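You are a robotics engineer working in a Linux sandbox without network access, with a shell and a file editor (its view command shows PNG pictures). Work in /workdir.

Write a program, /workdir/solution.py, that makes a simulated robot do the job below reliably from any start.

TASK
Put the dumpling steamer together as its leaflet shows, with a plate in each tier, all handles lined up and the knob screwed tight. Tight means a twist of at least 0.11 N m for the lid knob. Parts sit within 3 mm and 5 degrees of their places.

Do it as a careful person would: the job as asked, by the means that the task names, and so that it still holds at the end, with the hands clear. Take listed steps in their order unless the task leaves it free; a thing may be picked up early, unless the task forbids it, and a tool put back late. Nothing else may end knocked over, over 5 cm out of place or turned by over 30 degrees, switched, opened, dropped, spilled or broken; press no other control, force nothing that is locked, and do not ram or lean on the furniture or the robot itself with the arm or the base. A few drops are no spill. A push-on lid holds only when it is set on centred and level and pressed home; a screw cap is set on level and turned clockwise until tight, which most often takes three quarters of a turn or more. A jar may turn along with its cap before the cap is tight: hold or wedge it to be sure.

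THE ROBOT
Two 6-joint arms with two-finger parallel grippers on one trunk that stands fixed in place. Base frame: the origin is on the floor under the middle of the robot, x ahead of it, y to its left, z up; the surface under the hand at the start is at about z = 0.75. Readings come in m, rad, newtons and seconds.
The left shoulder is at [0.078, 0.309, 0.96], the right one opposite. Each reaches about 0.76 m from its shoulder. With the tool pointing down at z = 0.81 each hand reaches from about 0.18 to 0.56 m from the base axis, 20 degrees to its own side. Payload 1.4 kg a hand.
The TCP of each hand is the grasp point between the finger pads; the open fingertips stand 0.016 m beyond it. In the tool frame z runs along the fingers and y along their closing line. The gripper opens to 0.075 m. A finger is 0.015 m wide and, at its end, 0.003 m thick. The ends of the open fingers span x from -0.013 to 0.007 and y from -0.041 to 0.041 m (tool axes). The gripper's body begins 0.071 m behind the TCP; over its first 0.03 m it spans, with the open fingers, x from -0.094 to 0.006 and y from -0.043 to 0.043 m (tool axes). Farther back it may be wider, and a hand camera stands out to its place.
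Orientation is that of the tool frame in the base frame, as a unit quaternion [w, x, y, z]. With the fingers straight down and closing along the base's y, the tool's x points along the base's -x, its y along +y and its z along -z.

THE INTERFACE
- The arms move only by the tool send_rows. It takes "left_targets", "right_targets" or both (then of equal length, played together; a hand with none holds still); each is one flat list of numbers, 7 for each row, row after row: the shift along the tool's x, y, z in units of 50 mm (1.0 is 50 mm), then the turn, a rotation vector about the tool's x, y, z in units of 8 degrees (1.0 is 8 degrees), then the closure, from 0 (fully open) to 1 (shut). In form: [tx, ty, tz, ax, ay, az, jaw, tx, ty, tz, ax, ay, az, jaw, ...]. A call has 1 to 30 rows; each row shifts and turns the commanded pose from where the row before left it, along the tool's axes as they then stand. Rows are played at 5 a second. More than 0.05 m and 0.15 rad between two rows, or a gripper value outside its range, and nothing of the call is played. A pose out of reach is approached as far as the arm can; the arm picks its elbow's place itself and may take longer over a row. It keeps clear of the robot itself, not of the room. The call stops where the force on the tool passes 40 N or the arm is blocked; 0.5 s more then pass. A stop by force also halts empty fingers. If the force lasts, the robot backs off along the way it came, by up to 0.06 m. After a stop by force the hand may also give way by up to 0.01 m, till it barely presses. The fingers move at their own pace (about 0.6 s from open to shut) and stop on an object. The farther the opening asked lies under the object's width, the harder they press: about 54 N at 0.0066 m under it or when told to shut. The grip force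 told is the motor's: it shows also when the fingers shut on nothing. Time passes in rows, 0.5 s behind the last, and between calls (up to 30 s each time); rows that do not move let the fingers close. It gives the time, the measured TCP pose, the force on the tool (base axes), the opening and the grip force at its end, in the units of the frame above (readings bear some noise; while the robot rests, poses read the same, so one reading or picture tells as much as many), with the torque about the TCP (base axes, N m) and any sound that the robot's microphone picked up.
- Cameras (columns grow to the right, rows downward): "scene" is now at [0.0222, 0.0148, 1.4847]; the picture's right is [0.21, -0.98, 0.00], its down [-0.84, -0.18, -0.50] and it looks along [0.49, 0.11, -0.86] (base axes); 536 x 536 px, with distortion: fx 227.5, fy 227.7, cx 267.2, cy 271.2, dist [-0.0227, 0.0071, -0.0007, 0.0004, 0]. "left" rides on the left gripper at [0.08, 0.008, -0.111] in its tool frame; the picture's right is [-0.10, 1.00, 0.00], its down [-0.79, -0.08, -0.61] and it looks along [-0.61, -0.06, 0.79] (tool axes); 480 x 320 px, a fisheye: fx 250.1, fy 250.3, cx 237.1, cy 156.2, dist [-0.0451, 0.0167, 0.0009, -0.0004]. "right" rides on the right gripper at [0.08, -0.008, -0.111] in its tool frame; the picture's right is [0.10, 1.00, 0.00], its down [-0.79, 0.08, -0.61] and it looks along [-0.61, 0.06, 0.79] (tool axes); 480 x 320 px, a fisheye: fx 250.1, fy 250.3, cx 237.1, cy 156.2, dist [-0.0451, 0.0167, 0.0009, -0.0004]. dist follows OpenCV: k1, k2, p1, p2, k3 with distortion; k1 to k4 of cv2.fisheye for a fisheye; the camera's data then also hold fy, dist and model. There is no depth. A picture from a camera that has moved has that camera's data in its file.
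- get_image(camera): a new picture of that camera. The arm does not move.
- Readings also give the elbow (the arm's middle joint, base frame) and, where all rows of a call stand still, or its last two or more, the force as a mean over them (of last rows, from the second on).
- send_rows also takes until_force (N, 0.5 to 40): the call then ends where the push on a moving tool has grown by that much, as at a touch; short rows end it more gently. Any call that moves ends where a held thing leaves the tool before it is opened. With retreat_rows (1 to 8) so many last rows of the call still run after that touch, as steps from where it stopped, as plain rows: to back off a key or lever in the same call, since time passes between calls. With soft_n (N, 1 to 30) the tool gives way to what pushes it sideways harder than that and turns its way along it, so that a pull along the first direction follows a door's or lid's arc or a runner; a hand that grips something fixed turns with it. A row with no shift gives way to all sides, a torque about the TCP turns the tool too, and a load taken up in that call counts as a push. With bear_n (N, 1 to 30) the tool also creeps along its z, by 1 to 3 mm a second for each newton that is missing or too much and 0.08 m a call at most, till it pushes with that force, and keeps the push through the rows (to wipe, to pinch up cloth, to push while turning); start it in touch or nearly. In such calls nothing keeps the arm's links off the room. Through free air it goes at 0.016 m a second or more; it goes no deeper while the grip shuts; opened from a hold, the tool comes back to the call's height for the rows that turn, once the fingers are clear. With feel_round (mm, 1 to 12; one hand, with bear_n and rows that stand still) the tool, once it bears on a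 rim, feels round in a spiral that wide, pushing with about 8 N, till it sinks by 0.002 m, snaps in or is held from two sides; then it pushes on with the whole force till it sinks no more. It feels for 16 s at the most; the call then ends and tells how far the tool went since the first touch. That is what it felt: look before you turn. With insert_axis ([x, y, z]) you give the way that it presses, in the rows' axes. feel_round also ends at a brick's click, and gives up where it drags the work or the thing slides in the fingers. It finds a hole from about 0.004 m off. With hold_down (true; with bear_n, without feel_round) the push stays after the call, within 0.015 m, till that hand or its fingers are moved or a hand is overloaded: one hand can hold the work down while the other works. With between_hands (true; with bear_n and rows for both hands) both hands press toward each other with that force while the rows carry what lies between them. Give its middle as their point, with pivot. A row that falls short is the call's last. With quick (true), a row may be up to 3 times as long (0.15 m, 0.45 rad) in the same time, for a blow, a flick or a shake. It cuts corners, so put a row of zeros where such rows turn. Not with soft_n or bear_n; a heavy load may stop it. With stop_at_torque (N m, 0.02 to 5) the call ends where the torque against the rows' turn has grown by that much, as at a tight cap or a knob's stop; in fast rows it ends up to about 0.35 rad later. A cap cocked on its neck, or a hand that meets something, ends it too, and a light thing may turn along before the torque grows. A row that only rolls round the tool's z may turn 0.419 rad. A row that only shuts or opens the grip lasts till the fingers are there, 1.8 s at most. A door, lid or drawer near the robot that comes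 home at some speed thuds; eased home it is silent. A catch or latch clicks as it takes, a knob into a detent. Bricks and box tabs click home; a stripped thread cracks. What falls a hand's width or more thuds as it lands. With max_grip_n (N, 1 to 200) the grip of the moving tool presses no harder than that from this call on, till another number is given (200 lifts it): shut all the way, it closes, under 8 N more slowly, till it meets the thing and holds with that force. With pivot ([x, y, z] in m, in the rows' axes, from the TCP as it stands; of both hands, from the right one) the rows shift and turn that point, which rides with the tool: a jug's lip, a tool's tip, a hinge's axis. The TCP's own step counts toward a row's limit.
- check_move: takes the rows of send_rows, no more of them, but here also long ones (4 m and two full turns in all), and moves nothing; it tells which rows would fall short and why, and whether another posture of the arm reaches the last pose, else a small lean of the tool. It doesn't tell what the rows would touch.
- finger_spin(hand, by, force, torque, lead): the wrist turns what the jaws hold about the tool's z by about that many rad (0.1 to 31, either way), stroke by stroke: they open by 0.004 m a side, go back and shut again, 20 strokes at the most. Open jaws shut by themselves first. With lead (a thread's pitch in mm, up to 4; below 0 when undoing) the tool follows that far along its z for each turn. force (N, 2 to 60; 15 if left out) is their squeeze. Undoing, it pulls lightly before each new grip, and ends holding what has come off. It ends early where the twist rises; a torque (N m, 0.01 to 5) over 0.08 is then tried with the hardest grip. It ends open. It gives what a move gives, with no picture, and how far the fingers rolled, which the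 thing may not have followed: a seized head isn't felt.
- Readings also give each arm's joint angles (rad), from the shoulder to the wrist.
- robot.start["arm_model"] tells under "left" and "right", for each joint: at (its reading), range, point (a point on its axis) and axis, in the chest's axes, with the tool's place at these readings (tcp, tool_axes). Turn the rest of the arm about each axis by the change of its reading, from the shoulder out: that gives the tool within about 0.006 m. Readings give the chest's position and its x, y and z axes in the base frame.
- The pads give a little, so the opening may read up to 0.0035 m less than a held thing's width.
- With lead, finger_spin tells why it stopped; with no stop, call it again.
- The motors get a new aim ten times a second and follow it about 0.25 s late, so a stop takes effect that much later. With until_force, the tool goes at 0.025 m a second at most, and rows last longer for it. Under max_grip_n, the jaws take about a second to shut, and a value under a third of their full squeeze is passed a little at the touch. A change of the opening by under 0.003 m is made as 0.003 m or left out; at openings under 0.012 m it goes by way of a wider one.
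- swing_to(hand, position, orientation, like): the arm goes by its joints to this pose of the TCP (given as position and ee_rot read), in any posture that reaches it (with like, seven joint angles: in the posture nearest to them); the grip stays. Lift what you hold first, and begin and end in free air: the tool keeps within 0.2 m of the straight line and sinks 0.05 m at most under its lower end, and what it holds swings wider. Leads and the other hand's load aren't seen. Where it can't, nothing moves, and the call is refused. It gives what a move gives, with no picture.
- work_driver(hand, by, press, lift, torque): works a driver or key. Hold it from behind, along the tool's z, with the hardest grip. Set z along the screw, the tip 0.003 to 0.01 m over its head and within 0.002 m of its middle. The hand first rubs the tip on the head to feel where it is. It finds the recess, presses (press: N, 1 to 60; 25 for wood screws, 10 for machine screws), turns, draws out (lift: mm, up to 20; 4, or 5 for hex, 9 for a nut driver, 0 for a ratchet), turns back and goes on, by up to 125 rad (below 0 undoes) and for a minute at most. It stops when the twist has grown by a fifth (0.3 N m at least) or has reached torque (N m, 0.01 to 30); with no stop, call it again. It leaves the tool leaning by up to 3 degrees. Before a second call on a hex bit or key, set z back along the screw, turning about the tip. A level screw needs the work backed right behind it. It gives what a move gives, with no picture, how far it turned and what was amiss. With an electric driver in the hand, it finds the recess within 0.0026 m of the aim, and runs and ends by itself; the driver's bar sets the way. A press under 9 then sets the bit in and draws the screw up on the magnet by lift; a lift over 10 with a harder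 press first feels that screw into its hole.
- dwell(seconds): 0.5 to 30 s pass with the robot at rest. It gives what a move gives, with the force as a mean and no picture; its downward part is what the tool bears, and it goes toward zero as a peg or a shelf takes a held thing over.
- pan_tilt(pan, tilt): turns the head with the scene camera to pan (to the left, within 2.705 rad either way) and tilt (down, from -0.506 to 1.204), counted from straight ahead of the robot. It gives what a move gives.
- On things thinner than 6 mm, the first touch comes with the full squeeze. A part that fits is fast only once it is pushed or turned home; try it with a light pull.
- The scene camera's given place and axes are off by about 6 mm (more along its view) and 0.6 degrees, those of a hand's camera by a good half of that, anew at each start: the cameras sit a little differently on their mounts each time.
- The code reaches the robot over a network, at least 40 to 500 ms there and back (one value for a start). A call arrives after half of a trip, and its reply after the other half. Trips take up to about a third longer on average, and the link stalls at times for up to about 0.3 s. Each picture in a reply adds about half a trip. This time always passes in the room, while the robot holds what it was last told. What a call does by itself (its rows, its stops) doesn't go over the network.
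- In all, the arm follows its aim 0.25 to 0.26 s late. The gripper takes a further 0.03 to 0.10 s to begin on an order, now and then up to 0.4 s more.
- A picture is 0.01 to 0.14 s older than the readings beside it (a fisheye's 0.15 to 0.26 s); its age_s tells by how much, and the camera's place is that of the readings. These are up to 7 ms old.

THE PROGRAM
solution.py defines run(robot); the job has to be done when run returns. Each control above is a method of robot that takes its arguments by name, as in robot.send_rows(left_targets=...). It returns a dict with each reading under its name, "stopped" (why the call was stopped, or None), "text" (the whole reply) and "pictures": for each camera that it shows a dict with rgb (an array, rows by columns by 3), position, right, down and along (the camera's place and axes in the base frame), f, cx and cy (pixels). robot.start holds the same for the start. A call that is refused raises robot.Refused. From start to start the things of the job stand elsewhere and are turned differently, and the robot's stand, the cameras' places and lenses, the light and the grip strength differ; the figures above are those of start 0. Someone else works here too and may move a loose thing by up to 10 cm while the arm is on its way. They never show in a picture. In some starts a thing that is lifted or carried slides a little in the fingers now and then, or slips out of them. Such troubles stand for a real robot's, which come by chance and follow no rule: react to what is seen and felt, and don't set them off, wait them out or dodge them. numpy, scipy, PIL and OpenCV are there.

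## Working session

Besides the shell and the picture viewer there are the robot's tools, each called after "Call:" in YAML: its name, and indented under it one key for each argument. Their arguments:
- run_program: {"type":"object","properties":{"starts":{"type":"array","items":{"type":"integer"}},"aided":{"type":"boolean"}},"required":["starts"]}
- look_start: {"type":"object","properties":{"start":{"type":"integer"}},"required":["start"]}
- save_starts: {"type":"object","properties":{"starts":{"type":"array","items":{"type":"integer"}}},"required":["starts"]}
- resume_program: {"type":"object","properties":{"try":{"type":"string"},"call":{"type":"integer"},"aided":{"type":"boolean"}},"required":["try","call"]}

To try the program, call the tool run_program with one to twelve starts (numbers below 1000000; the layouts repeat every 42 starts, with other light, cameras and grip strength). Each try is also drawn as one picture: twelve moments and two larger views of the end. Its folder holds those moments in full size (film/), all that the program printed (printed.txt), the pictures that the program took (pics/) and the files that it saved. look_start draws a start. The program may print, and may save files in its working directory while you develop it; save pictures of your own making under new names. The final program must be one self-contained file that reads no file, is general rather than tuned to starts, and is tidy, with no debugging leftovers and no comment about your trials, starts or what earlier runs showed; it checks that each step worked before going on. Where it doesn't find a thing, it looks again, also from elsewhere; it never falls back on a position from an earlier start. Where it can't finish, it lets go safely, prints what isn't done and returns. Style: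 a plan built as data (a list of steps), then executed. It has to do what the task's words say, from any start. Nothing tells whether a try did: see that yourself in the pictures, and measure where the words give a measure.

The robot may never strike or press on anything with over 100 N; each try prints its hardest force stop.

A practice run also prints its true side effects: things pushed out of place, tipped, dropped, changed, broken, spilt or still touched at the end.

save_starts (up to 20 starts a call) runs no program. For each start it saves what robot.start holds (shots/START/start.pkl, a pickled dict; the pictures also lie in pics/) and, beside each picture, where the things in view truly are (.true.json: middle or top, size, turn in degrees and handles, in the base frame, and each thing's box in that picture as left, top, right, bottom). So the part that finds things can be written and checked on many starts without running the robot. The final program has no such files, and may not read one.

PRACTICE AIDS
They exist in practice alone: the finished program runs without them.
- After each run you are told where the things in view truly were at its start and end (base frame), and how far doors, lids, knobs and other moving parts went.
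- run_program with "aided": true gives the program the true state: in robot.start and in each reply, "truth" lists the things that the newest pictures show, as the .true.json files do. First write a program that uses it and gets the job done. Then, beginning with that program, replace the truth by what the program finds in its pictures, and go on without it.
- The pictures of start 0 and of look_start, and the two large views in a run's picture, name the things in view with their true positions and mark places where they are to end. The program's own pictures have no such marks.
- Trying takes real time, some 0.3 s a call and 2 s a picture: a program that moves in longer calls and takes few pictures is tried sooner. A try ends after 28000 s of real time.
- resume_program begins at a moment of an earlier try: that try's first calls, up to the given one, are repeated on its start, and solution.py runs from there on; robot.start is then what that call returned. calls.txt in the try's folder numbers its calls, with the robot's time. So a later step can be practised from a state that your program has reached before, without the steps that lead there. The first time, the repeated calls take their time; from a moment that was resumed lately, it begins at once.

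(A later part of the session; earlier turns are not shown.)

```bash
cd /workdir; cat src/i_carry.py src/j_stack.py
```

```text
    # ------------------------------------------------------------ picking up and setting down

    def pick(self, way):
        hand, part, grip = self.hands[way.side], way.part, way.grip
        kind = part.kind
        sigma = spread_of(3, 3, 1 if kind == 'knob' else 3, 5)
        self.failed.append(part.T @ grip)
        self.park(self.other_hand(hand))
        hand.set_jaws(OPENING[kind])
        self.travel(hand, back_off(part.T @ grip, .055))
        try:
            self.look(hand, [part], sigma, 10 * DEG, () if kind == 'knob' else LEANS)
        except Trouble:
            self.forget(part)
            raise
        if not has_room(hand.side, kind, part.T, pick_frames(part.T, grip), self.others(part), 2 * MM):
            raise Trouble(f'there is no room to take the {kind}')
        hand.reach(back_off(part.T @ grip, .025), 3 * MM)
        self.look(hand, [part], sigma)
        hand.reach(back_off(part.T @ grip, .025), 2 * MM)
        hand.move([back_off(part.T @ grip, .012), part.T @ grip], **SLOW, until_force=20)
        for _ in range(3):
            self.look(hand, [part], sigma)
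            if miss(hand.T, part.T @ grip) < 1.7 * MM:
                break
            hand.reach(part.T @ grip, 1.2 * MM)
        hand.take(part, SQUEEZE[kind])
        hand.move([shifted(hand.T, UP * .035)], step=.01)
        hand.view()
        self.failed.pop()
        return hand

    def release(self, hand):
        hand.let_go(OPENING[hand.load.kind])
        hand.move([back_off(hand.T, .012), back_off(hand.T, .04)], step=.008)

    def set_down(self, hand, goal):
        """Sets the load on the table or on a board; which of them it is shows at the touch."""
        part = hand.load
        self.failed.append(goal @ hand.grip)
        self.travel(hand, shifted(goal @ hand.grip, UP * .03))
        hand.view()
        hand.reach(shifted(goal @ hand.grip, UP * .016), 2 * MM)
        for height in np.arange(6, -13, -3) * MM:
            hand.move([shifted(goal @ hand.grip, UP * height)], step=2.5 * MM, until_force=20, onward=True)
            if (hand.read - hand.aim)[2, 3] > 5 * MM:
                break
        hand.move([shifted(hand.true(hand.aim), (hand.read - hand.aim)[2, 3] * .7 * UP)], **SLOW, onward=True)
        part.T = shifted(goal, (part.p - goal[:3, 3]) * [1, 1, 0])
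        self.release(hand)
        self.failed.pop()

    def free_places(self, part, stack):
        """(cost, frame) for spots where a part has room. Edges under it, a long way and this stack's shadow cost."""
        others, radius = self.others(part), part.shape.radius
        shade = cv2.GaussianBlur(np.log(from_above(self.scene, self.scene.grey, TABLE) + 20), (0, 0), 1.5)
        size = 2 * int((radius + .008 + .02 * (part.kind == 'knob')) / CELL) + 1
        rough = cv2.dilate(np.hypot(*np.gradient(shade)), cv2.getStructuringElement(cv2.MORPH_ELLIPSE, (size, size)))
        border = cv2.convexHull(np.float32(np.vstack(self.on_table)))
        spots = np.dstack([GRID, np.full(rough.shape, TABLE + BOARD / 2)])[::4, ::4].reshape(-1, 3)
        cost = (np.clip(rough[::4, ::4].ravel() / .02 - 1, 0, 1.5) * (4 if part.kind == 'knob' else 1)
                + 2 * np.linalg.norm(spots - stack[0].p, axis=1) + 2 * hidden(spots, self.scene.T[:3, 3], stack)
                + sum(np.linalg.norm((spots - T[:3, 3])[:, :2], axis=1) < .08 for T in self.failed))
        cost[[cv2.pointPolygonTest(border, tuple(p[:2]), True) < min(.03, radius) for p in spots]] = np.inf
        for other in others:
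            footprint = apply(inverse(other.T), spots) * [1, 1, 0] + UP * (other.shape.handle_z or 1 * MM)
            room = other.shape.distance(footprint) - radius
            cost[room < .02 + .02 * bool(part.shape.handle_z)] = np.inf
            cost += (part.kind == 'knob') * np.maximum(.12 - room, 0) * (25 if other is stack[0] else 5)
        places = []
        while np.isfinite(cost.min()):
            best = cost.argmin()
            places.append((cost[best], level(spots[best])))
            cost[np.linalg.norm(spots - spots[best], axis=1) < .05] = np.inf
        return places

    def to_stack(self, part, stack, sides=SIGN):
        """The easiest way to carry a part onto this stack with one grip."""
        others = stack + [other for other in self.loose if other is not part]
        return transfer(part, turns_of(part.kind, self.place_for(part.kind, stack)), True, others, self.failed, sides=sides)

    def relays(self, part, stack):
        """(cost, way) for carrying a part to spots from which another grip can take it onto this stack."""
        return [(way.cost + then.cost + cost + 1.5, way) for cost, spot in self.free_places(part, stack)[:20]
                for way in transfer(part, all_round(spot, 12), False, self.others(part), self.failed)
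                for then in part.if_at(way.goal, self.to_stack, stack)]

    def plan_transfer(self, parts):
        """The best next move that brings one of these parts to the stack. A part that would be hard to get later goes first."""
        def can_start(way):
            return self.free_way(self.hands[way.side], back_off(way.part.T @ way.grip, .055))

        kind = parts[0].kind
        if kind == 'knob' and tilt_of(parts[0].T) > ON_SIDE / 2:
            ways = self.rightings(parts[0], self.stack)
        else:
            ways = [(way.cost, way) for part in parts for side in SIGN
                    for way in self.to_stack(part, self.stack, [side]) if can_start(way)]
            if min([cost for cost, _ in ways], default=np.inf) > 3.5:
                ways += [way for part in parts for way in self.relays(part, self.stack)]
        later = {part: min([way.cost for way in self.to_stack(part, self.stack_before(kind))] + [4]) for part in parts}
        for _, way in sorted(ways, key=lambda way: way[0] - .9 * later[way[1].part]):
            if can_start(way):
                return way
        raise Trouble(f'no {kind} is within reach')

    def find(self, kind):
        """The loose parts of a kind; one that has landed on the stack comes before all others."""
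        for look in [self.survey] * 3 + [lambda: self.search(kind)]:
            look()
            parts = [part for part in self.loose if part.kind == kind]
            if parts and (kind != 'knob' or self.study_knob(parts[0])):
                return [part for part in parts if self.on_stack(part)] or parts
        raise Trouble(f'no {kind} is found')

    def fetch(self, parts):
        """Picks up one of these parts with a grip that suits its place. Returns the hand and that place."""
        for _ in range(6):
            way = self.plan_transfer(parts)
            hand = self.pick(way)
            if way.final:
                return hand, way.goal
            self.set_down(hand, way.goal)
            parts = self.find(way.part.kind)
        raise Trouble(f'the {way.part.kind} cannot be brought to the stack')
    # ------------------------------------------------------------ stacking

    def centre(self, hand, play):
        """Centres what the hand holds, and the parts under it, over the pot; `play` is how far it can shift each way.

        It feels for the ends of that play, which give a little. Each shorter swing then leaves one more part in the middle."""
        middle, axes = hand.T[:3, 3], np.eye(3)[:2]
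        for axis in [*axes] * 2:
            aim, ends = hand.true(hand.aim), []
            for sign in (1, -1):
                hand.move([shifted(aim, axis * (axis @ (middle - aim[:3, 3]) + sign * (1.7 * play + 5 * MM)))], step=3 * MM, onward=True)
                ends.append(hand.T[:3, 3])
            middle = middle + 1.6 * axis * (axis @ (np.mean(ends, 0) - middle))
            for k, far in enumerate(np.arange(play - PLAY, -PLAY / 2, -PLAY)):
                hand.creep(middle + (-1) ** k * (1.2 * far + 1 * MM) * axis)
            hand.creep(middle)
        for part in self.stack:
            part.T = shifted(part.T, (self.stack[0].p - part.p) * [1, 1, 0])

    def fit_in(self, hand, goal):
        """Dips the load's low edge into the rim, draws it against the wall, and lets the rest of it follow."""
        kind = hand.load.kind
        seat, dip, back = SEAT[kind], DIP[kind], 6 * MM

        def at(lean, back, up):
            low = goal[:3, :3] @ low_side(kind, hand.grip)
            return shifted(goal @ leaning(kind, hand.grip, lean), up * UP - back * low) @ hand.grip

        self.travel(hand, at(1, back, seat + .035))
        self.look(hand, self.stack, reach=9 * DEG)
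        for _ in range(4):
            hand.reach(at(1, back, seat + .008), 1.2 * MM)
            self.look(hand, self.stack)
            if miss(hand.T, at(1, back, seat + .008)) < 1.8 * MM and gap(hand.T, at(1, back, 0))[1] < 2 * DEG:
                break
        inside, gently = max(seat - dip - 6 * MM, 0), dict(step=2.5 * MM, turn=1 * DEG, until_force=30)
        hand.move([at(1, back, seat - dip)], **gently)
        hand.reach(at(1, back, seat - dip), 2 * MM, 1)
        hand.move([at(1, -5 * MM, seat - dip), at(0, -4 * MM, inside)], onward=True, **gently)
        if inside:
            if hand.load.p[2] > goal[2, 3] + inside + 6 * MM:
                return False
            hand.move([at(0, -1 * MM, inside * .7), at(0, 0, 6 * MM)], onward=True, **gently)
            if hand.load.p[2] > goal[2, 3] + 14 * MM:
                return False
            self.centre(hand, PLAY * len(self.handled) + .5 * MM)
            hand.move([shifted(hand.true(hand.aim), UP * (goal[2, 3] - hand.load.p[2]))], onward=True, **gently)
            return True
        hand.move([at(0, -1 * MM, -2 * MM), at(0, 0, -5 * MM)], onward=True, **gently)
        sunk = hand.load.p[2] < goal[2, 3] + 4 * MM
        hand.move([at(0, 0, -2 * MM)], onward=True, **gently)
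        return sunk

    def accept(self, part, hand=None):
        """Looks whether a part sits in its place or rides aslant on the rim. If it sits, it counts to the stack."""
        hands = self.surround() if part.kind != 'plate' else [hand or self.go_to_look(part.middle, .22, self.stack + [part])]
        if not all(hands):
            return False
        views = [self.look(hand, self.stack + [part], reach=9 * DEG) for hand in hands]
        cameras, place, fits = [view.T for view in views], level(self.place_for(part.kind)[:3, 3], yaw_of(part.T)), []
        for T in [place, part.T] + [shifted(turned(place, lean, place[:3, 3]), UP * 5 * MM) for lean in ring(8 * DEG, 0, 6)]:
            for body, start in zip([part, *views], [T, *cameras]):
                body.T = start
            refine(views, [(self.stack, FIXED), ([part], spread_of(3, 3, 3, 4))], (4, 3, 2, 1.5, 1, 1))
            found = sum(support(view, self.stack + [part]) for view in views)
            fits.append((quality(found.sum(0)) + .03 * (T is place), quality(found[-1]), part.T))
        _, seen, part.T = max(fits, key=lambda fit: fit[0])
        if seen < .2 or self.misfit(part) > (1.8 if part.kind == 'plate' else 1):
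            return False
        part.T = level(place[:3, 3], yaw_of(part.T))
        self.loose.remove(part)
        self.stack.append(part)
        return True

    def misfit(self, part):
        """How far a part lies from its place on the stack; above 1 it is more than play and the cameras' errors explain."""
        T = inverse(self.place_for(part.kind)) @ part.T
        return max(np.linalg.norm(T[:3, 3]) / (7 * MM), tilt_of(T) / (4.5 * DEG))

    def add(self, kind):
        parts = self.find(kind)
        if self.on_stack(parts[0]) and self.accept(parts[0]):
            return
        hand, goal = self.fetch(parts)
        part = hand.load
        for _ in range(3):
            if self.fit_in(hand, goal):
                break
            hand.move([shifted(hand.true(hand.aim), UP * (SEAT[kind] + .025))], step=.008, onward=True)
        else:
            raise Trouble(f'the {kind} does not go into its place')
        self.release(hand)
        if not self.accept(part, hand):
            raise Trouble(f'the {kind} does not sit in its place')
```

```bash
cd /workdir; cat src/k_handles.py src/l_knob.py
```

```text
    # ------------------------------------------------------------ lining up the parts by their handles

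    def surround(self):
        """Brings both hands where their cameras see the whole stack, from two sides."""
        pot, more = self.stack[0], np.arange(-20, 21, 10) * DEG
        for hand in sorted(self.hands.values(), key=lambda hand: apart(hand.T, pot.T)):
            outs = right_side(pot) - {'right': 20, 'left': 110}[hand.side] * DEG - more
            frames = np.array([tool(pot.p + heading(out) * .19 + UP * .28, out + np.pi, 35 * DEG) for out in outs])
            self.stand_by(hand, frames[np.argmin(strain(hand.side, frames) + np.abs(more))])
        return self.hands.values()

    def read_stack(self, reach=5 * DEG):
        """Finds with both hands' cameras how each part of the stack is shifted and turned."""
        views = [self.look(hand, self.stack, reach=reach) for hand in self.hands.values()]
        pot, *upper = self.handled
        for part in self.handled:
            part.T = best_turn(views, part, [other for other in self.handled if other is not part])
        heights = [part.p[2] for part in self.stack]
        groups = [([pot], spread_of(0, 0, 0, 3))]
        groups += [([part] + self.stack[len(KIT) - 1:] * (part.kind == 'lid'), spread_of(3, 3, .1, 5)) for part in upper]
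        for spreads in ((3, 2, 1.5), (1.5, 1, 1)):
            refine(views, groups, spreads)
        for hand, view in zip(self.hands.values(), views):
            hand.trust(view)
        for part, z in zip(self.stack, heights):
            part.T = level([*part.p[:2], z], yaw_of(part.T))
        return views

    def inspect(self):
        self.surround()
        self.read_stack(9 * DEG)

    def hold(self, part):
        """Takes a part's handle in the right hand. With the top tier's handle it also takes the lid's."""
        hand = self.hands['right']
        self.travel(hand, handle_grip(part, .05))
        self.look(hand, self.stack)
        hand.reach(handle_grip(part, .028), 2 * MM)
        hand.move([handle_grip(part, .012), handle_grip(part)], **SLOW, until_force=20)
        for _ in range(3):
            self.look(hand, self.stack, reach=0)
            if miss(hand.T, handle_grip(part)) < 1.3 * MM:
                break
            hand.reach(handle_grip(part), 1 * MM)
        hand.set_jaws(0, 40)
        if abs(hand.width - 35 * MM) > 4 * MM:
            raise Trouble(f'the right hand has missed the handle of the {part.kind}')
        return hand

    def unhold(self):
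        hand = self.hands['right']
        hand.set_jaws(OPEN)
        hand.move([hand.T @ frame(UP * -.05)], step=.01)

    def align(self, part, other):
        """Brings a part, with all that rests on it, into line with another one."""
        hand = self.hold(part)
        for _ in range(4):
            shift, turn = (other.p - part.p) * [1, 1, 0], UP * -twist_of(part, other)
            if np.linalg.norm(shift) < .7 * MM and abs(turn[2]) < 1 * DEG:
                break
            hand.move([shifted(turned(hand.true(hand.aim), turn, part.p), shift)], step=2 * MM, turn=1.5 * DEG, onward=True, until_force=30)
            for riding in self.stack[self.stack.index(part):][::-1]:
                riding.T = shifted(turned(riding.T, turn, part.p), shift)
            self.read_stack(0)
            x, y, _ = hand.T[:3, 3] - part.p
            part.T = level(part.p, np.arctan2(y, x))
        self.unhold()

    def line_up(self, play=np.inf):
        """Turns all handles into line with the pot's, and shifts parts that are more than `play` off its middle."""
        for slack in (1, 1, 1, 1.2, 1.2, 1.4, 1.4, 1.7, 2):
            self.inspect()
            pot, *upper = self.handled
            wrong = [(part, pot) for part in upper if max(abs(twist_of(part, pot)) / (2 * DEG), apart(part.T, pot.T) / play) > slack]
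            if not wrong:
                return
            if upper[-1].kind == 'lid' and abs(twist_of(*upper[-2:])) > 5 * DEG:
                wrong = [upper[:-3:-1]]
            self.align(*wrong[0])
        raise Trouble('the parts do not line up')
    # ------------------------------------------------------------ the knob

    def study_knob(self, knob):
        """Looks aslant at the loose knob, in doubt from several sides, to tell how it rests. Returns whether it is there."""
        def suits(gaze):
            before_table = (knob.middle + .04 * gaze)[0] > min(.2, knob.middle[0] - .01)
            return before_table and -.87 < gaze[2] < -.45 and all(gaze @ other < .85 for other in gazes)

        gazes, scores, frames = [], [], []
        while len(gazes) < 3 and (hand := self.go_to_look(knob.middle, .19, [knob], suits)):
            gazes.append(unit(knob.middle - (hand.T @ hand.mount)[:3, 3]))
            for kept, found in zip((scores, frames), zip(*knob_poses(hand.view(), knob, self.others(knob)))):
                kept.append(found)
            totals = np.maximum(scores, 0).sum(0)
            best = totals.argmax()
            rival = max(total for total, T in zip(totals, frames[0]) if T[:3, 2] @ frames[0][best][:3, 2] < .75)
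            if totals[best] > rival + .22 or (len(gazes) > 1 and totals[best] < FOUND['knob']):
                break
        if not gazes or np.max(scores, 0)[best] < FOUND['knob'] + .05:
            self.forget(knob)
            return False
        knob.T = frames[np.argmax(scores, 0)[best]][best]
        return True

    def tippings(self, knob, stack, lean, after, places):
        """(cost, way) for changing the knob's lean and setting it down; the cost includes the moves that must follow."""
        frames, costs = tipping_grips(lean, lean - after)
        ways = []
        for cost, spot in places:
            goals = np.array([resting('knob', spot[:3, 3], yaw, [0, after, 0]) for yaw in np.arange(0, 360, 30) * DEG])
            for turn in all_round(np.eye(4), 18 if lean == ON_HEAD else 1):
                for way in transfer(knob, goals @ inverse(turn), False, self.others(knob), self.failed, (turn @ frames, costs)):
                    ways.append((way.cost + cost + 1.5, way, spot))
        totals = []
        for cost, way, spot in sorted(ways, key=lambda way: way[0])[:30]:
            lies = after >= ON_SIDE
            T = resting('knob', spot[:3, 3], np.arctan2(way.goal[1, 2], way.goal[0, 2]), [0, lies * ON_SIDE, 0])
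            then = ([cost for cost, _ in knob.if_at(T, self.tippings, stack, ON_SIDE, 0, [(0, spot)])] if lies
                    else [way.cost for way in knob.if_at(T, self.to_stack, stack)])
            totals.append((cost + min(then, default=8), way))
        return totals

    def rightings(self, knob, stack):
        """(cost, way) for the next move of a knob that is not upright: from its head onto its side, from there up or aside."""
        lean = min((ON_SIDE, ON_RIM, ON_HEAD), key=lambda lean: abs(lean - tilt_of(knob.T)))
        afters = [max(lean - 83 * DEG, 0)] + [lean] * (lean < ON_HEAD)
        places = self.free_places(knob, stack)[:10]
        return [way for after in afters for way in self.tippings(knob, stack, lean, after, places)]

    def lay_out_knob(self):
        """Finds the knob. It is moved aside now if the finished stack would be in the way of the hands."""
        finished = self.stack_before('knob')
        for _ in range(4 if self.failures < 3 else 0):
            knob, = self.find('knob')
            upright = tilt_of(knob.T) < ON_SIDE / 2
            nearer = [Part(part.kind, shifted(part.T, .02 * unit((knob.p - part.p) * [1, 1, 0]))) for part in finished]
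            if apart(knob.T, finished[0].T) > .22 or (upright and any(way.cost < 2.5 for way in self.to_stack(knob, nearer))):
                return
            ways = self.relays(knob, finished) if upright else self.rightings(knob, finished)
            if not ways:
                return
            way = min(ways, key=lambda way: way[0])[1]
            self.set_down(self.pick(way), way.goal)

    def mount_knob(self):
        """Sets the knob on the lid's stud, so that it sinks to the start of the thread."""
        hand, goal = self.fetch(self.find('knob'))
        knob, lid, seat = hand.load, self.stack[-1], SEAT['knob']

        def at(up, aside=(0, 0, 0)):
            return level(lid.p + UP * (RISE['lid', 'knob'] + up) + aside, yaw_of(goal)) @ hand.grip

        self.travel(hand, at(seat + .03))
        view = self.look(hand, self.stack, reach=9 * DEG)
        along = unit((lid.p - view.T[:3, 3]) * [1, 1, 0])
        for away, across in np.array([(0, 0), (1.5, 0), (-1.5, 0), (0, 1.5), (0, -1.5), (3, 0), (-3, 0)]) * MM:
            aside = away * along + across * np.cross(UP, along)
            for _ in range(5):
                hand.reach(at(seat + 5 * MM, aside), .8 * MM, 2)
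                self.look(hand, [lid])
                if apart(hand.T, at(0, aside)) < .8 * MM:
                    break
            hand.move([at(-4 * MM, aside)], step=1.5 * MM, until_force=25)
            self.look(hand, [lid])
            if knob.p[2] - lid.p[2] < RISE['lid', 'knob'] + 3 * MM:
                break
            hand.move([at(seat + 4 * MM, aside)], **SLOW, onward=True)
        else:
            raise Trouble('the knob does not go onto the stud')
        hand.set_jaws(hand.width + 5 * MM)
        self.release(hand)
        if self.read_knob(hand, knob) > RISE['lid', 'knob'] + seat / 2:
            raise Trouble('the knob has not sunk onto the stud')
        self.loose.remove(knob)
        self.stack.append(knob)

    def plan_stroke(self):
        """Grips on the knob, one after another, along the longest clockwise turn that the left arm has room for."""
        knob, balls, options = self.stack[-1], self.hands['right'].balls, []
        for tilt in np.array([10, 15, 20, 25, 30]) * DEG:
            grips = np.array([middle_grip('knob', yaw, tilt) for yaw in np.arange(90 * DEG, -151 * DEG, -STRIDE)])
            frames = shifted(grips, knob.p)
            cost = strain('left', frames) + np.where(clearance('left', frames, OPEN, [], balls=balls) < .025, np.inf, 0)
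            for count in range(5, 14):
                for k in range(len(grips) - count + 1):
                    reach = np.ptp(joints('left', frames[k:k + count])[:, :5], axis=0).sum()
                    options.append((cost[k:k + count].max() + reach / 2 - count / 3, grips[k:k + count]))
        cost, grips = min(options, key=lambda option: option[0])
        if not np.isfinite(cost):
            raise Trouble('the left arm has no room to turn the knob')
        return grips

    def read_knob(self, hand, knob, reach=5 * DEG):
        """Looks at lid and knob. Returns how high the knob stands on the lid, or infinity if it is not made out."""
        lid = self.handled[-1]
        knob.T = believed = level([*lid.p[:2], knob.p[2]])
        view = self.look(hand, [lid, knob], reach=reach)
        refine([view], [([lid], FIXED), ([knob], spread_of(0, 3, 0, 0))], (2, 1.5, 1, 1))
        if quality(support(view, [knob])[0]) < FOUND['knob']:
            knob.T = believed
            return np.inf
        hand.trust(view)
        return knob.p[2] - lid.p[2]

    def stroke(self, hand, frames, slowly):
        """Grips the knob and turns it along these frames. Returns the angle, and whether the twist has ended it."""
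        hand.reach(frames[0], 1 * MM, 2)
        hand.set_jaws(0, SQUEEZE['knob'])
        if abs(hand.width - WIDTH['knob']) > 3 * MM:
            raise Trouble('the left hand has missed the knob')
        start = hand.read
        try:
            hand.move(shifted(frames[1:], UP * -2 * MM), turn=(2.1 if slowly else 5.1) * DEG, onward=True,
                      stop_at_torque=TWIST * (1 + self.failures / 5))
        except Trouble:
            if 'torque' not in hand.readings['stopped']:
                raise
        angle, stopped = gap(start, hand.read)[1], bool(hand.readings['stopped'])
        hand.set_jaws(OPENING['knob'])
        return angle, stopped

    def approach_knob(self, grips):
        """Brings the open left hand down round the knob on the lid, and turns it to the middle one of these grips."""
        hand, knob = self.hands['left'], self.stack[-1]
        hand.set_jaws(OPENING['knob'])
        self.travel(hand, back_off(shifted(grips[-1], knob.p), .045))
        self.read_knob(hand, knob, 9 * DEG)
        hand.reach(back_off(shifted(grips[-1], knob.p), .025), 2 * MM)
        for part_way in (grips[-1:], grips[len(grips) // 2:][::-1]):
            self.read_knob(hand, knob)
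            hand.move(shifted(part_way, knob.p), step=4 * MM, until_force=20)
        self.read_knob(hand, knob)
        return hand

    def screw_knob(self):
        """The right hand holds the lid by its handle, and the left one turns the knob till the twist stops it twice."""
        self.inspect()
        self.hold(self.handled[-2])
        grips = self.plan_stroke()
        hand, knob = self.approach_knob(grips), self.stack[-1]
        at, was_stopped = len(grips) // 2, False
        for _ in range(int(2 * THREAD / (STRIDE * (len(grips) - 1))) + 4):
            hand.move(shifted(grips[at::-1], knob.p))
            height = self.read_knob(hand, knob)
            slowly = was_stopped or self.screwed + STRIDE * len(grips) > .95 * THREAD
            angle, stopped = self.stroke(hand, shifted(grips, knob.p), slowly)
            self.screwed += angle
            if stopped and was_stopped and angle < 5 * DEG:
                break
            at, was_stopped = min(int(angle / STRIDE), len(grips) - 1), stopped
        else:
            raise Trouble('the knob does not get tight')
        if self.screwed < .9 * THREAD and height > RISE['lid', 'knob'] - 3.5 * MM:
            raise Trouble('the knob jams before it is down')
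        hand.move([back_off(hand.T, .012), back_off(hand.T, .05)], step=.008)
        self.unhold()
```

```bash
cd /workdir; cat src/m_run.py src/f_hand.py src/g_plan.py
```

```text
    # ------------------------------------------------------------ the steps before and after

    def prepare(self):
        """Sets up the cameras: those on the hands by the fingers, that in the head by what the hands see from near."""
        self.robot.pan_tilt(**HEAD)
        for hand in self.hands.values():
            hand.set_jaws(OPEN)
            self.park(hand)
            hand.calibrate()
        self.loose = []
        pots = self.find('pot')
        parts = [part for part in self.loose if part.kind != 'knob']
        seen = {}
        for part in (min(parts, key=lambda part: part.p[1]), max(parts, key=lambda part: part.p[1]), pots[0]):
            hand, flat = self.go_to_look(part.middle, .22, [part]), part in pots
            if not hand:
                continue
            view, near = hand.view(), Part(part.kind, level([*part.p[:2], TABLE], yaw_of(part.T)) if flat else part.T)
            if locate(view, [near], spread_of(20, 0 if flat else 3, 0 if flat else 3, 8), (), 11 * DEG, () if flat else LEANS) > SURE[part.kind]:
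                hand.trust(view)
                seen[part] = near.T
        if pots[0] not in seen:
            raise Trouble('the pot is not found from near')
        given = self.scene.T @ inverse(self.head_bias)
        self.scene.sigma = spread_of(8, 8, 1.5, 1.5)
        groups = [([part], spread_of(3, 0 if part in pots else 3, 0 if part in pots else 3, 3) if part in seen else spread_of(40, 3, 2.5, 8))
                  for part in parts]
        refine([self.scene], groups, (2, 2, 1.5, 1.5, 1, 1, 1), (), [given] + [seen.get(part, level([*part.p[:2], TABLE + BOARD / 2], yaw_of(part.T))) for part in parts])
        self.head_bias = inverse(given) @ self.scene.T
        self.stack, self.loose = pots, [part for part in parts if part not in pots]

    def put_away(self, hand):
        """Sets a hand's load down on the nearest free spot that it can reach."""
        part = hand.load
        hand.move([shifted(hand.T, UP * .03)], step=.008)
        turn = rotvec(part.T[:3, :3]) * (tilt_of(part.T) > 20 * DEG)
        costs, goals = zip(*[(cost, resting(part.kind, spot[:3, 3], yaw, turn))
                             for cost, spot in self.free_places(part, self.stack) for yaw in np.arange(0, 360, 30) * DEG])
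        frames = place_frames(part.kind, np.array(goals), hand.grip, False)
        costs = costs + strain(hand.side, frames).max(-1)
        for k in np.argsort(costs)[:np.isfinite(costs).sum()]:
            if has_room(hand.side, part.kind, goals[k], frames[k], self.others(part), 10 * MM):
                return self.set_down(hand, goals[k])
        raise Trouble(f'there is no room to set the {part.kind} down')

    def recover(self):
        """Frees the hands after something went wrong; a part that is still held is set down."""
        for hand in self.hands.values():
            if hand.bumped:
                hand.retrace()
            if hand.load:
                self.put_away(hand)
            elif span(hand.T, PARK[hand.side]) > .08:
                hand.set_jaws(hand.opening or min(hand.width + .02, OPEN))
                hand.move([hand.T @ frame(UP * -.04)], step=.01)

    def withdraw(self):
        self.recover()
        for hand in self.hands.values():
            self.park(hand)


PLAN = [('set up the cameras and find the pot', Job.prepare),
        ('knob within reach', Job.lay_out_knob),
        ('first tier on the pot', Job.add, 'tier'),
        ('line up its handles', Job.line_up),
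        ('plate in the first tier', Job.add, 'plate'),
        ('second tier', Job.add, 'tier'),
        ('line up its handles', Job.line_up),
        ('plate in the second tier', Job.add, 'plate'),
        ('third tier', Job.add, 'tier'),
        ('line up its handles', Job.line_up),
        ('plate in the third tier', Job.add, 'plate'),
        ('lid', Job.add, 'lid'),
        ('line up its handles', Job.line_up),
        ('knob on the stud', Job.mount_knob),
        ('screw the knob tight', Job.screw_knob),
        ('straighten the stack', Job.line_up, 1.8 * MM),
        ('hands clear', Job.withdraw)]


def attempt(job, name, step, *arguments):
    """Carries out one step of the plan, trying again after trouble. Returns whether it is done."""
    for job.failures in range(5):
        try:
            if job.failures:
                job.recover()
            step(job, *arguments)
            return True
        except (Trouble, job.robot.Refused) as trouble:
            print(f'{name}: {trouble}')
    return False


def run(robot):
    job = Job(robot)
    for done, step in enumerate(PLAN):
        if not attempt(job, *step):
            print('Not done:', '; '.join(name for name, *_ in PLAN[done:]))
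            attempt(job, 'hands clear', Job.withdraw)
            return


# ---------------------------------------------------------------- a hand and its camera

MOUNT = {'right': frame([.0804, -.0079, -.1106], rot([-.53357, -.48381, 1.41545]))}
MOUNT['left'] = np.diag([1., -1, 1, 1]) @ MOUNT['right'] @ np.diag([-1., 1, 1, 1])
FOUND = {'pot': .25, 'tier': .25, 'plate': .25, 'lid': .25, 'knob': .25}
SURE = {'pot': .4, 'tier': .45, 'plate': .45, 'lid': .45, 'knob': .45}
FRICTION = np.array([2.5, 6, 4.5, 4, 3.5, 3]) * 1e-3    # how far each joint stays behind its order (rad)
SLOW = dict(step=4 * MM, turn=1.5 * DEG)


class Trouble(Exception):
    """Something did not work out; the step may be tried again."""


class Hand:
    """An arm with its gripper and camera. Its true tool frame T is the reading, corrected by the nearest looks."""

    def __init__(self, robot, side, readings):
        self.robot, self.side, self.readings = robot, side, readings
        self.mount, self.errors = MOUNT[side], []
        self.aim, self.lag, self.opening = self.read, np.zeros(6), OPEN
        self.load = self.grip = None
        self.trail, self.bumped = [self.read], False

    def reading(self, name):
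        return self.readings[f'{self.side}_{name}']

    @property
    def read(self):
        return frame(self.reading('position'), Rotation.from_quat(np.roll(self.reading('ee_rot'), -1)).as_matrix())

    @property
    def T(self):
        return self.true(self.read)

    @property
    def width(self):
        return self.reading('gripper_width')

    @property
    def balls(self):
        own = hand_balls(round(self.width / MM))
        arm = np.vstack([forearm(self.side, self.T), along_arm(self.side, self.T, np.linspace(0, 1, 5), 0)])
        return np.vstack([np.c_[apply(self.T, own[:, :3]), own[:, 3]], np.c_[arm, [ARM_RADIUS] * len(arm)]])

    def swing(self, read):
        return rot(UP * -SIGN[self.side] * joints(self.side, read)[0])

    def error_at(self, read):
        """The shift and the turn from a reading to the true tool frame."""
        if not self.errors:
            return np.zeros((2, 3))
        weights = [(span(read, T) + 1e-4) ** -4 for T, _ in self.errors]
        return np.average([error for _, error in self.errors], 0, weights) @ self.swing(read).T

    def true(self, read):
        shift, turn = self.error_at(read)
        return frame(read[:3, 3] + shift, rot(turn) @ read[:3, :3])

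    def as_read(self, T):
        read = T
        for _ in range(3):
            shift, turn = self.error_at(read)
            read = frame(T[:3, 3] - shift, rot(-turn) @ T[:3, :3])
        return read

    def carry_load(self):
        if self.load:
            self.load.T = self.T @ inverse(self.grip)

    def play(self, steps, **options):
        """Sends steps (frames, each relative to the one before) as rows."""
        rows = [[*D[:3, 3] / .05, *rotvec(D[:3, :3]) / (8 * DEG), 1 - self.opening / OPEN] for D in steps]
        for k in range(0, len(rows), 30):
            self.readings.update(self.robot.send_rows(**{self.side + '_targets': np.ravel(rows[k:k + 30]).tolist()}, **options))
            if self.load and self.width < WIDTH[self.load.kind] / 3:
                self.load = None
            self.carry_load()
            if 'leant on' in self.readings['text'] and not self.bumped:
                self.bumped = True
                raise Trouble(f'the {self.side} arm touches something')
            if self.readings['stopped']:
                self.aim, self.lag = self.read, np.zeros(6)
                raise Trouble(f'the {self.side} hand {self.readings["stopped"]}')

    def move(self, way, step=.035, turn=6 * DEG, onward=False, **options):
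        """Takes the tool through these frames. With `onward` it goes on from its last aim, as it must when in touch."""
        frames = sweep([self.aim if onward else self.read, *map(self.as_read, way)], step, turn)
        angles, orders = joints(self.side, frames), []
        for T, q, change in zip(frames, angles, np.diff(angles, axis=0, prepend=angles[:1])):
            self.lag = np.clip(self.lag + 4 * change, -FRICTION, FRICTION)
            orders.append(T @ inverse(tool_at(self.side, q)) @ tool_at(self.side, q + self.lag))
        self.trail, self.aim = frames, frames[-1]
        self.play([inverse(A) @ B for A, B in zip(orders, orders[1:])] + [np.eye(4)], **options)

    def reach(self, goal, within, tries=4):
        """Brings the tool to a frame nearby, in free air, making up for what the soft joints leave out."""
        for _ in range(tries):
            distance, angle = gap(self.T, goal)
            if miss(self.T, goal) < within and angle < 1.5 * DEG:
                break
            short = .3 * (self.T - goal)[:3, 3] * (distance < 5 * MM)
            self.move([shifted(goal, short)], step=.012, turn=4 * DEG)

    def creep(self, p):
        """Shifts the tool sideways to a point, against whatever it drags along."""
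        for _ in range(4):
            lack = (p - self.T[:3, 3]) * [1, 1, 0]
            if np.linalg.norm(lack) > .6 * MM:
                self.move([shifted(self.true(self.aim), lack)], step=3 * MM, onward=True)

    def retrace(self):
        """Goes back the way it came, after the arm has touched something."""
        reached = np.argmin([span(self.read, T) for T in self.trail])
        self.move([self.true(T) for T in self.trail[reached::-1]])
        self.bumped = False

    def set_jaws(self, opening, force=200):
        self.opening = opening
        self.play([np.eye(4)], max_grip_n=force)

    def take(self, part, force):
        self.set_jaws(0, force)
        if self.width < WIDTH[part.kind] / 3:
            raise Trouble(f'the {self.side} hand has missed the {part.kind}')
        self.load, self.grip = part, inverse(part.T) @ self.T

    def let_go(self, opening):
        self.load = self.grip = None
        self.set_jaws(opening)

    def picture(self):
        return View(self.robot.get_image(camera=self.side)['pictures'][self.side])

    def calibrate(self):
        """Finds how the camera sits on the hand, from the open fingers in its picture."""
        view, fingers = self.picture(), [Part('fingers', np.eye(4))]
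        view.T, view.sigma = self.mount, spread_of(4, 4, .4, .4)
        refine([view], [(fingers, FIXED)], (10, 8, 6, 4, 3, 2, 1.5, 1, 1))
        self.mount = view.T
        return quality(support(view, fingers)[0]) > .3

    def view(self):
        """A new picture with the hand and its load left out. It also finds how the load now sits in the fingers."""
        view = self.picture()
        view.T = self.T @ self.mount
        view.blank_all(self.T, (*finger_pieces(self.width), BODY, RACK), 2)
        if self.load:
            self.find_load(view)
            view.blank_all(self.load.T, self.load.shape.pieces, 2)
        view.pivot, view.sigma = inverse(self.mount)[:3, 3], spread_of(7, 5, 2, 2)
        return view

    def find_load(self, view):
        camera = view.T
        view.sigma = spread_of(.1, .1, 1, 1)
        for reach, leans in ((0, ()), (7 * DEG, ring(10 * DEG, 0, 6))):
            self.carry_load()
            score = locate(view, [self.load], spread_of(2, 2, 3, 3), (), reach, leans)
            grip, view.T = inverse(self.load.T) @ view.T @ inverse(self.mount), camera
            if score > SURE[self.load.kind]:
                break
        if score < FOUND[self.load.kind]:
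            raise Trouble(f'the {self.load.kind} is not in the {self.side} hand')
        self.grip = grip
        self.carry_load()

    def trust(self, view):
        """Takes a fitted view's camera as the truth about where the hand is."""
        read, true = self.read, view.T @ inverse(self.mount)
        error = np.array([(true - read)[:3, 3], rotvec(true[:3, :3] @ read[:3, :3].T)]) @ self.swing(read)
        self.errors = [known for known in self.errors if span(known[0], read) > .08] + [(read, error)]
        self.carry_load()


# ---------------------------------------------------------------- choosing grips

SEAT = {'tier': 10 * MM, 'lid': 10 * MM, 'plate': 39 * MM, 'knob': 8 * MM}    # how deep each part sinks into its place
LEAN = {'tier': 6 * DEG, 'lid': 6 * DEG, 'plate': 9 * DEG, 'knob': 0}         # how it leans while it is brought in
DIP = {'tier': 5 * MM, 'lid': 5 * MM, 'plate': 8 * MM}                        # how deep its low edge goes in first
WIDTH = {'tier': 3 * MM, 'lid': 5 * MM, 'plate': 14.5 * MM, 'knob': 31 * MM}  # between the fingers
OPENING = {'tier': 22 * MM, 'lid': 26 * MM, 'plate': 40 * MM, 'knob': 54 * MM}
SQUEEZE = {'tier': 200, 'lid': 200, 'plate': 200, 'knob': 25}
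TIP_HEIGHT = {'tier': 31 * MM, 'lid': 34 * MM, 'plate': 8 * MM, 'knob': 11.5 * MM}
FINGERTIPS = np.array([(-4, 0, 16.5), (6, 0, 16.5)]) * MM


def middle_grip(kind, yaw, tilt):
    """A tool frame in the part's frame, with the pads at its axis."""
    T = tool((0, 0, 0), yaw, tilt)
    pad = apply(T, np.array([-1.5, 0, 9]) * MM)
    return frame((-pad[0], -pad[1], TIP_HEIGHT[kind] - apply(T, FINGERTIPS)[:, 2].min()), T[:3, :3])


@lru_cache
def grips(kind):
    """Tool frames in the part's frame, and a cost for each. A tier is held by its wall, the others by their middle."""
    frames, costs = [], []
    for yaw, tilt in itertools.product(np.arange(0, 360, 10) * DEG, np.arange(0, 56, 5) * DEG):
        for side in (1, -1) if kind == 'tier' else (0,):
            frames.append(shifted(middle_grip(kind, yaw, tilt), side * 70.5 * MM * heading(yaw + np.pi / 2)))
            costs.append(((tilt - 15 * DEG) / (25 * DEG)) ** 2)
    return np.array(frames), np.array(costs)


def tipping_grips(lean, by):
    """Tool frames in the frame of a knob that leans this far, from which the wrist can tip it back by an angle."""
    pad = np.array([-1.5, 0, 9]) * MM
    held = UP * (3.5 if lean == ON_HEAD else 18) * MM
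    tilts = np.arange(-38 * DEG, 51 * DEG - by, 5 * DEG)
    tools = [tool((0, 0, 0), yaw, tilt + more) for tilt in tilts for yaw, more in ((0, 0), (np.pi, by))]
    frames = [frame(held, rot([0, -lean, 0])) @ T @ frame(-pad) for T in tools]
    return np.array(frames), np.repeat(((tilts + by / 2 - 6 * DEG) / (15 * DEG)) ** 2, 2)


def right_side(part):
    """The heading from a part's axis to the handle that lies on the robot's right."""
    return wrap(yaw_of(part.T) + np.pi / 2, np.pi) - np.pi / 2


def twist_of(part, other):
    """The angle from another part's handles to this one's."""
    return wrap(yaw_of(part.T) - yaw_of(other.T), np.pi)


def handle_grip(part, back=0.):
    """The tool frame that takes a part's right handle by its ends, or that lies `back` behind that."""
    out = right_side(part)
    T = tool((0, 0, 0), out + np.pi, 70 * DEG)
    tips = part.p + heading(out) * 80 * MM + UP * (part.shape.handle_z - 7 * MM)
    return shifted(T, tips - apply(T, FINGERTIPS[1] + UP * back))


def back_off(T, height):
    """A tool frame raised by `height`, and drawn back half as far as its fingers lean."""
    return shifted(T, height * (UP - .5 * T[..., :3, 2] * [1, 1, 0]))


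def strain(side, frames):
    """A cost for tool frames that grows toward the end of the arm's reach."""
    room = joint_room(side, frames)
    return np.where(room < .07, np.inf, (np.maximum(.35 - room, 0) / .18) ** 2)


def low_side(kind, grip):
    """The level direction, in the part's frame, of the edge that enters first: at the fingers or toward the wrist."""
    return unit((grip[..., :3, 3] if kind == 'tier' else grip[..., :3, 0] - grip[..., :3, 2]) * [1, 1, 0])


def leaning(kind, grip, share=1.):
    """The part's frame, tipped about its entering edge, in its level frame."""
    low = low_side(kind, grip)
    R = rot(np.cross(UP, low) * LEAN[kind] * share)
    T = np.tile(np.eye(4), R.shape[:-2] + (1, 1))
    T[..., :3, :3], T[..., :3, 3] = R, .068 * (low - (R @ low[..., None])[..., 0])
    return T


@dataclass
class Transfer:
    side: str
    part: Part
    grip: np.ndarray
    goal: np.ndarray
    final: bool
    cost: float


def pick_frames(T, grip):
    at = T @ grip
    return np.stack([at, back_off(at, .012), back_off(at, .025), back_off(at, .055), shifted(at, UP * .03)], -3)


def place_frames(kind, T, grip, final):
    at = T @ grip
    entry = shifted(T @ leaning(kind, grip) @ grip, UP * (SEAT[kind] + .015)) if final else shifted(at, UP * .03)
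    return np.stack([at, back_off(at, .012), back_off(at, .025), back_off(at, .05), entry], -3)


def has_room(side, kind, T, frames, others, margin):
    """Whether the open hand fits at these frames, beside the part at T and the others."""
    part = Part(kind, T)
    floor = min(TABLE + BOARD, part.bottom) + min(4 * MM - margin, 0)
    return (clearance(side, frames, OPENING[kind], others, floor=floor).min() > margin
            and clearance(side, frames, OPENING[kind], [part], floor=0).min() > (5 * MM if kind == 'tier' else 0))


def transfer(part, goals, final, others, failed=(), choice=None, sides=SIGN):
    """The easiest way to carry a part to one of these frames with one grip, in a list that is empty if there is none.

    Grips like those that have failed cost more."""
    frames, costs = choice or grips(part.kind)
    goals, found = np.array(goals), []
    for side in sides:
        cost = costs + strain(side, pick_frames(part.T, frames)).max(-1)
        for T in failed:
            cost = cost + [1.5 * (span(T, part.T @ grip) < .05) for grip in frames]
        index = np.flatnonzero(np.isfinite(cost))
        if len(index):
            at_goal = place_frames(part.kind, goals[:, None], frames[index], final)
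            total = cost[index] + strain(side, at_goal).max(-1)
            total += .1 * np.linalg.norm(at_goal[..., 0, :3, 1] - (part.T @ frames[index])[:, :3, 1], axis=-1)
            found += [(total[g, i], side, index[i], g) for g, i in np.argwhere(np.isfinite(total))]
    fits = {}
    for cost, side, i, g in sorted(found)[:1500]:
        if (side, i) not in fits:
            fits[side, i] = has_room(side, part.kind, part.T, pick_frames(part.T, frames[i]), others, 5 * MM)
        at_goal = place_frames(part.kind, goals[g], frames[i], final)[:4]
        if fits[side, i] and has_room(side, part.kind, goals[g], at_goal, others, (5 if final else 15) * MM):
            return [Transfer(side, part, frames[i], goals[g], final, cost)]
    return []
```

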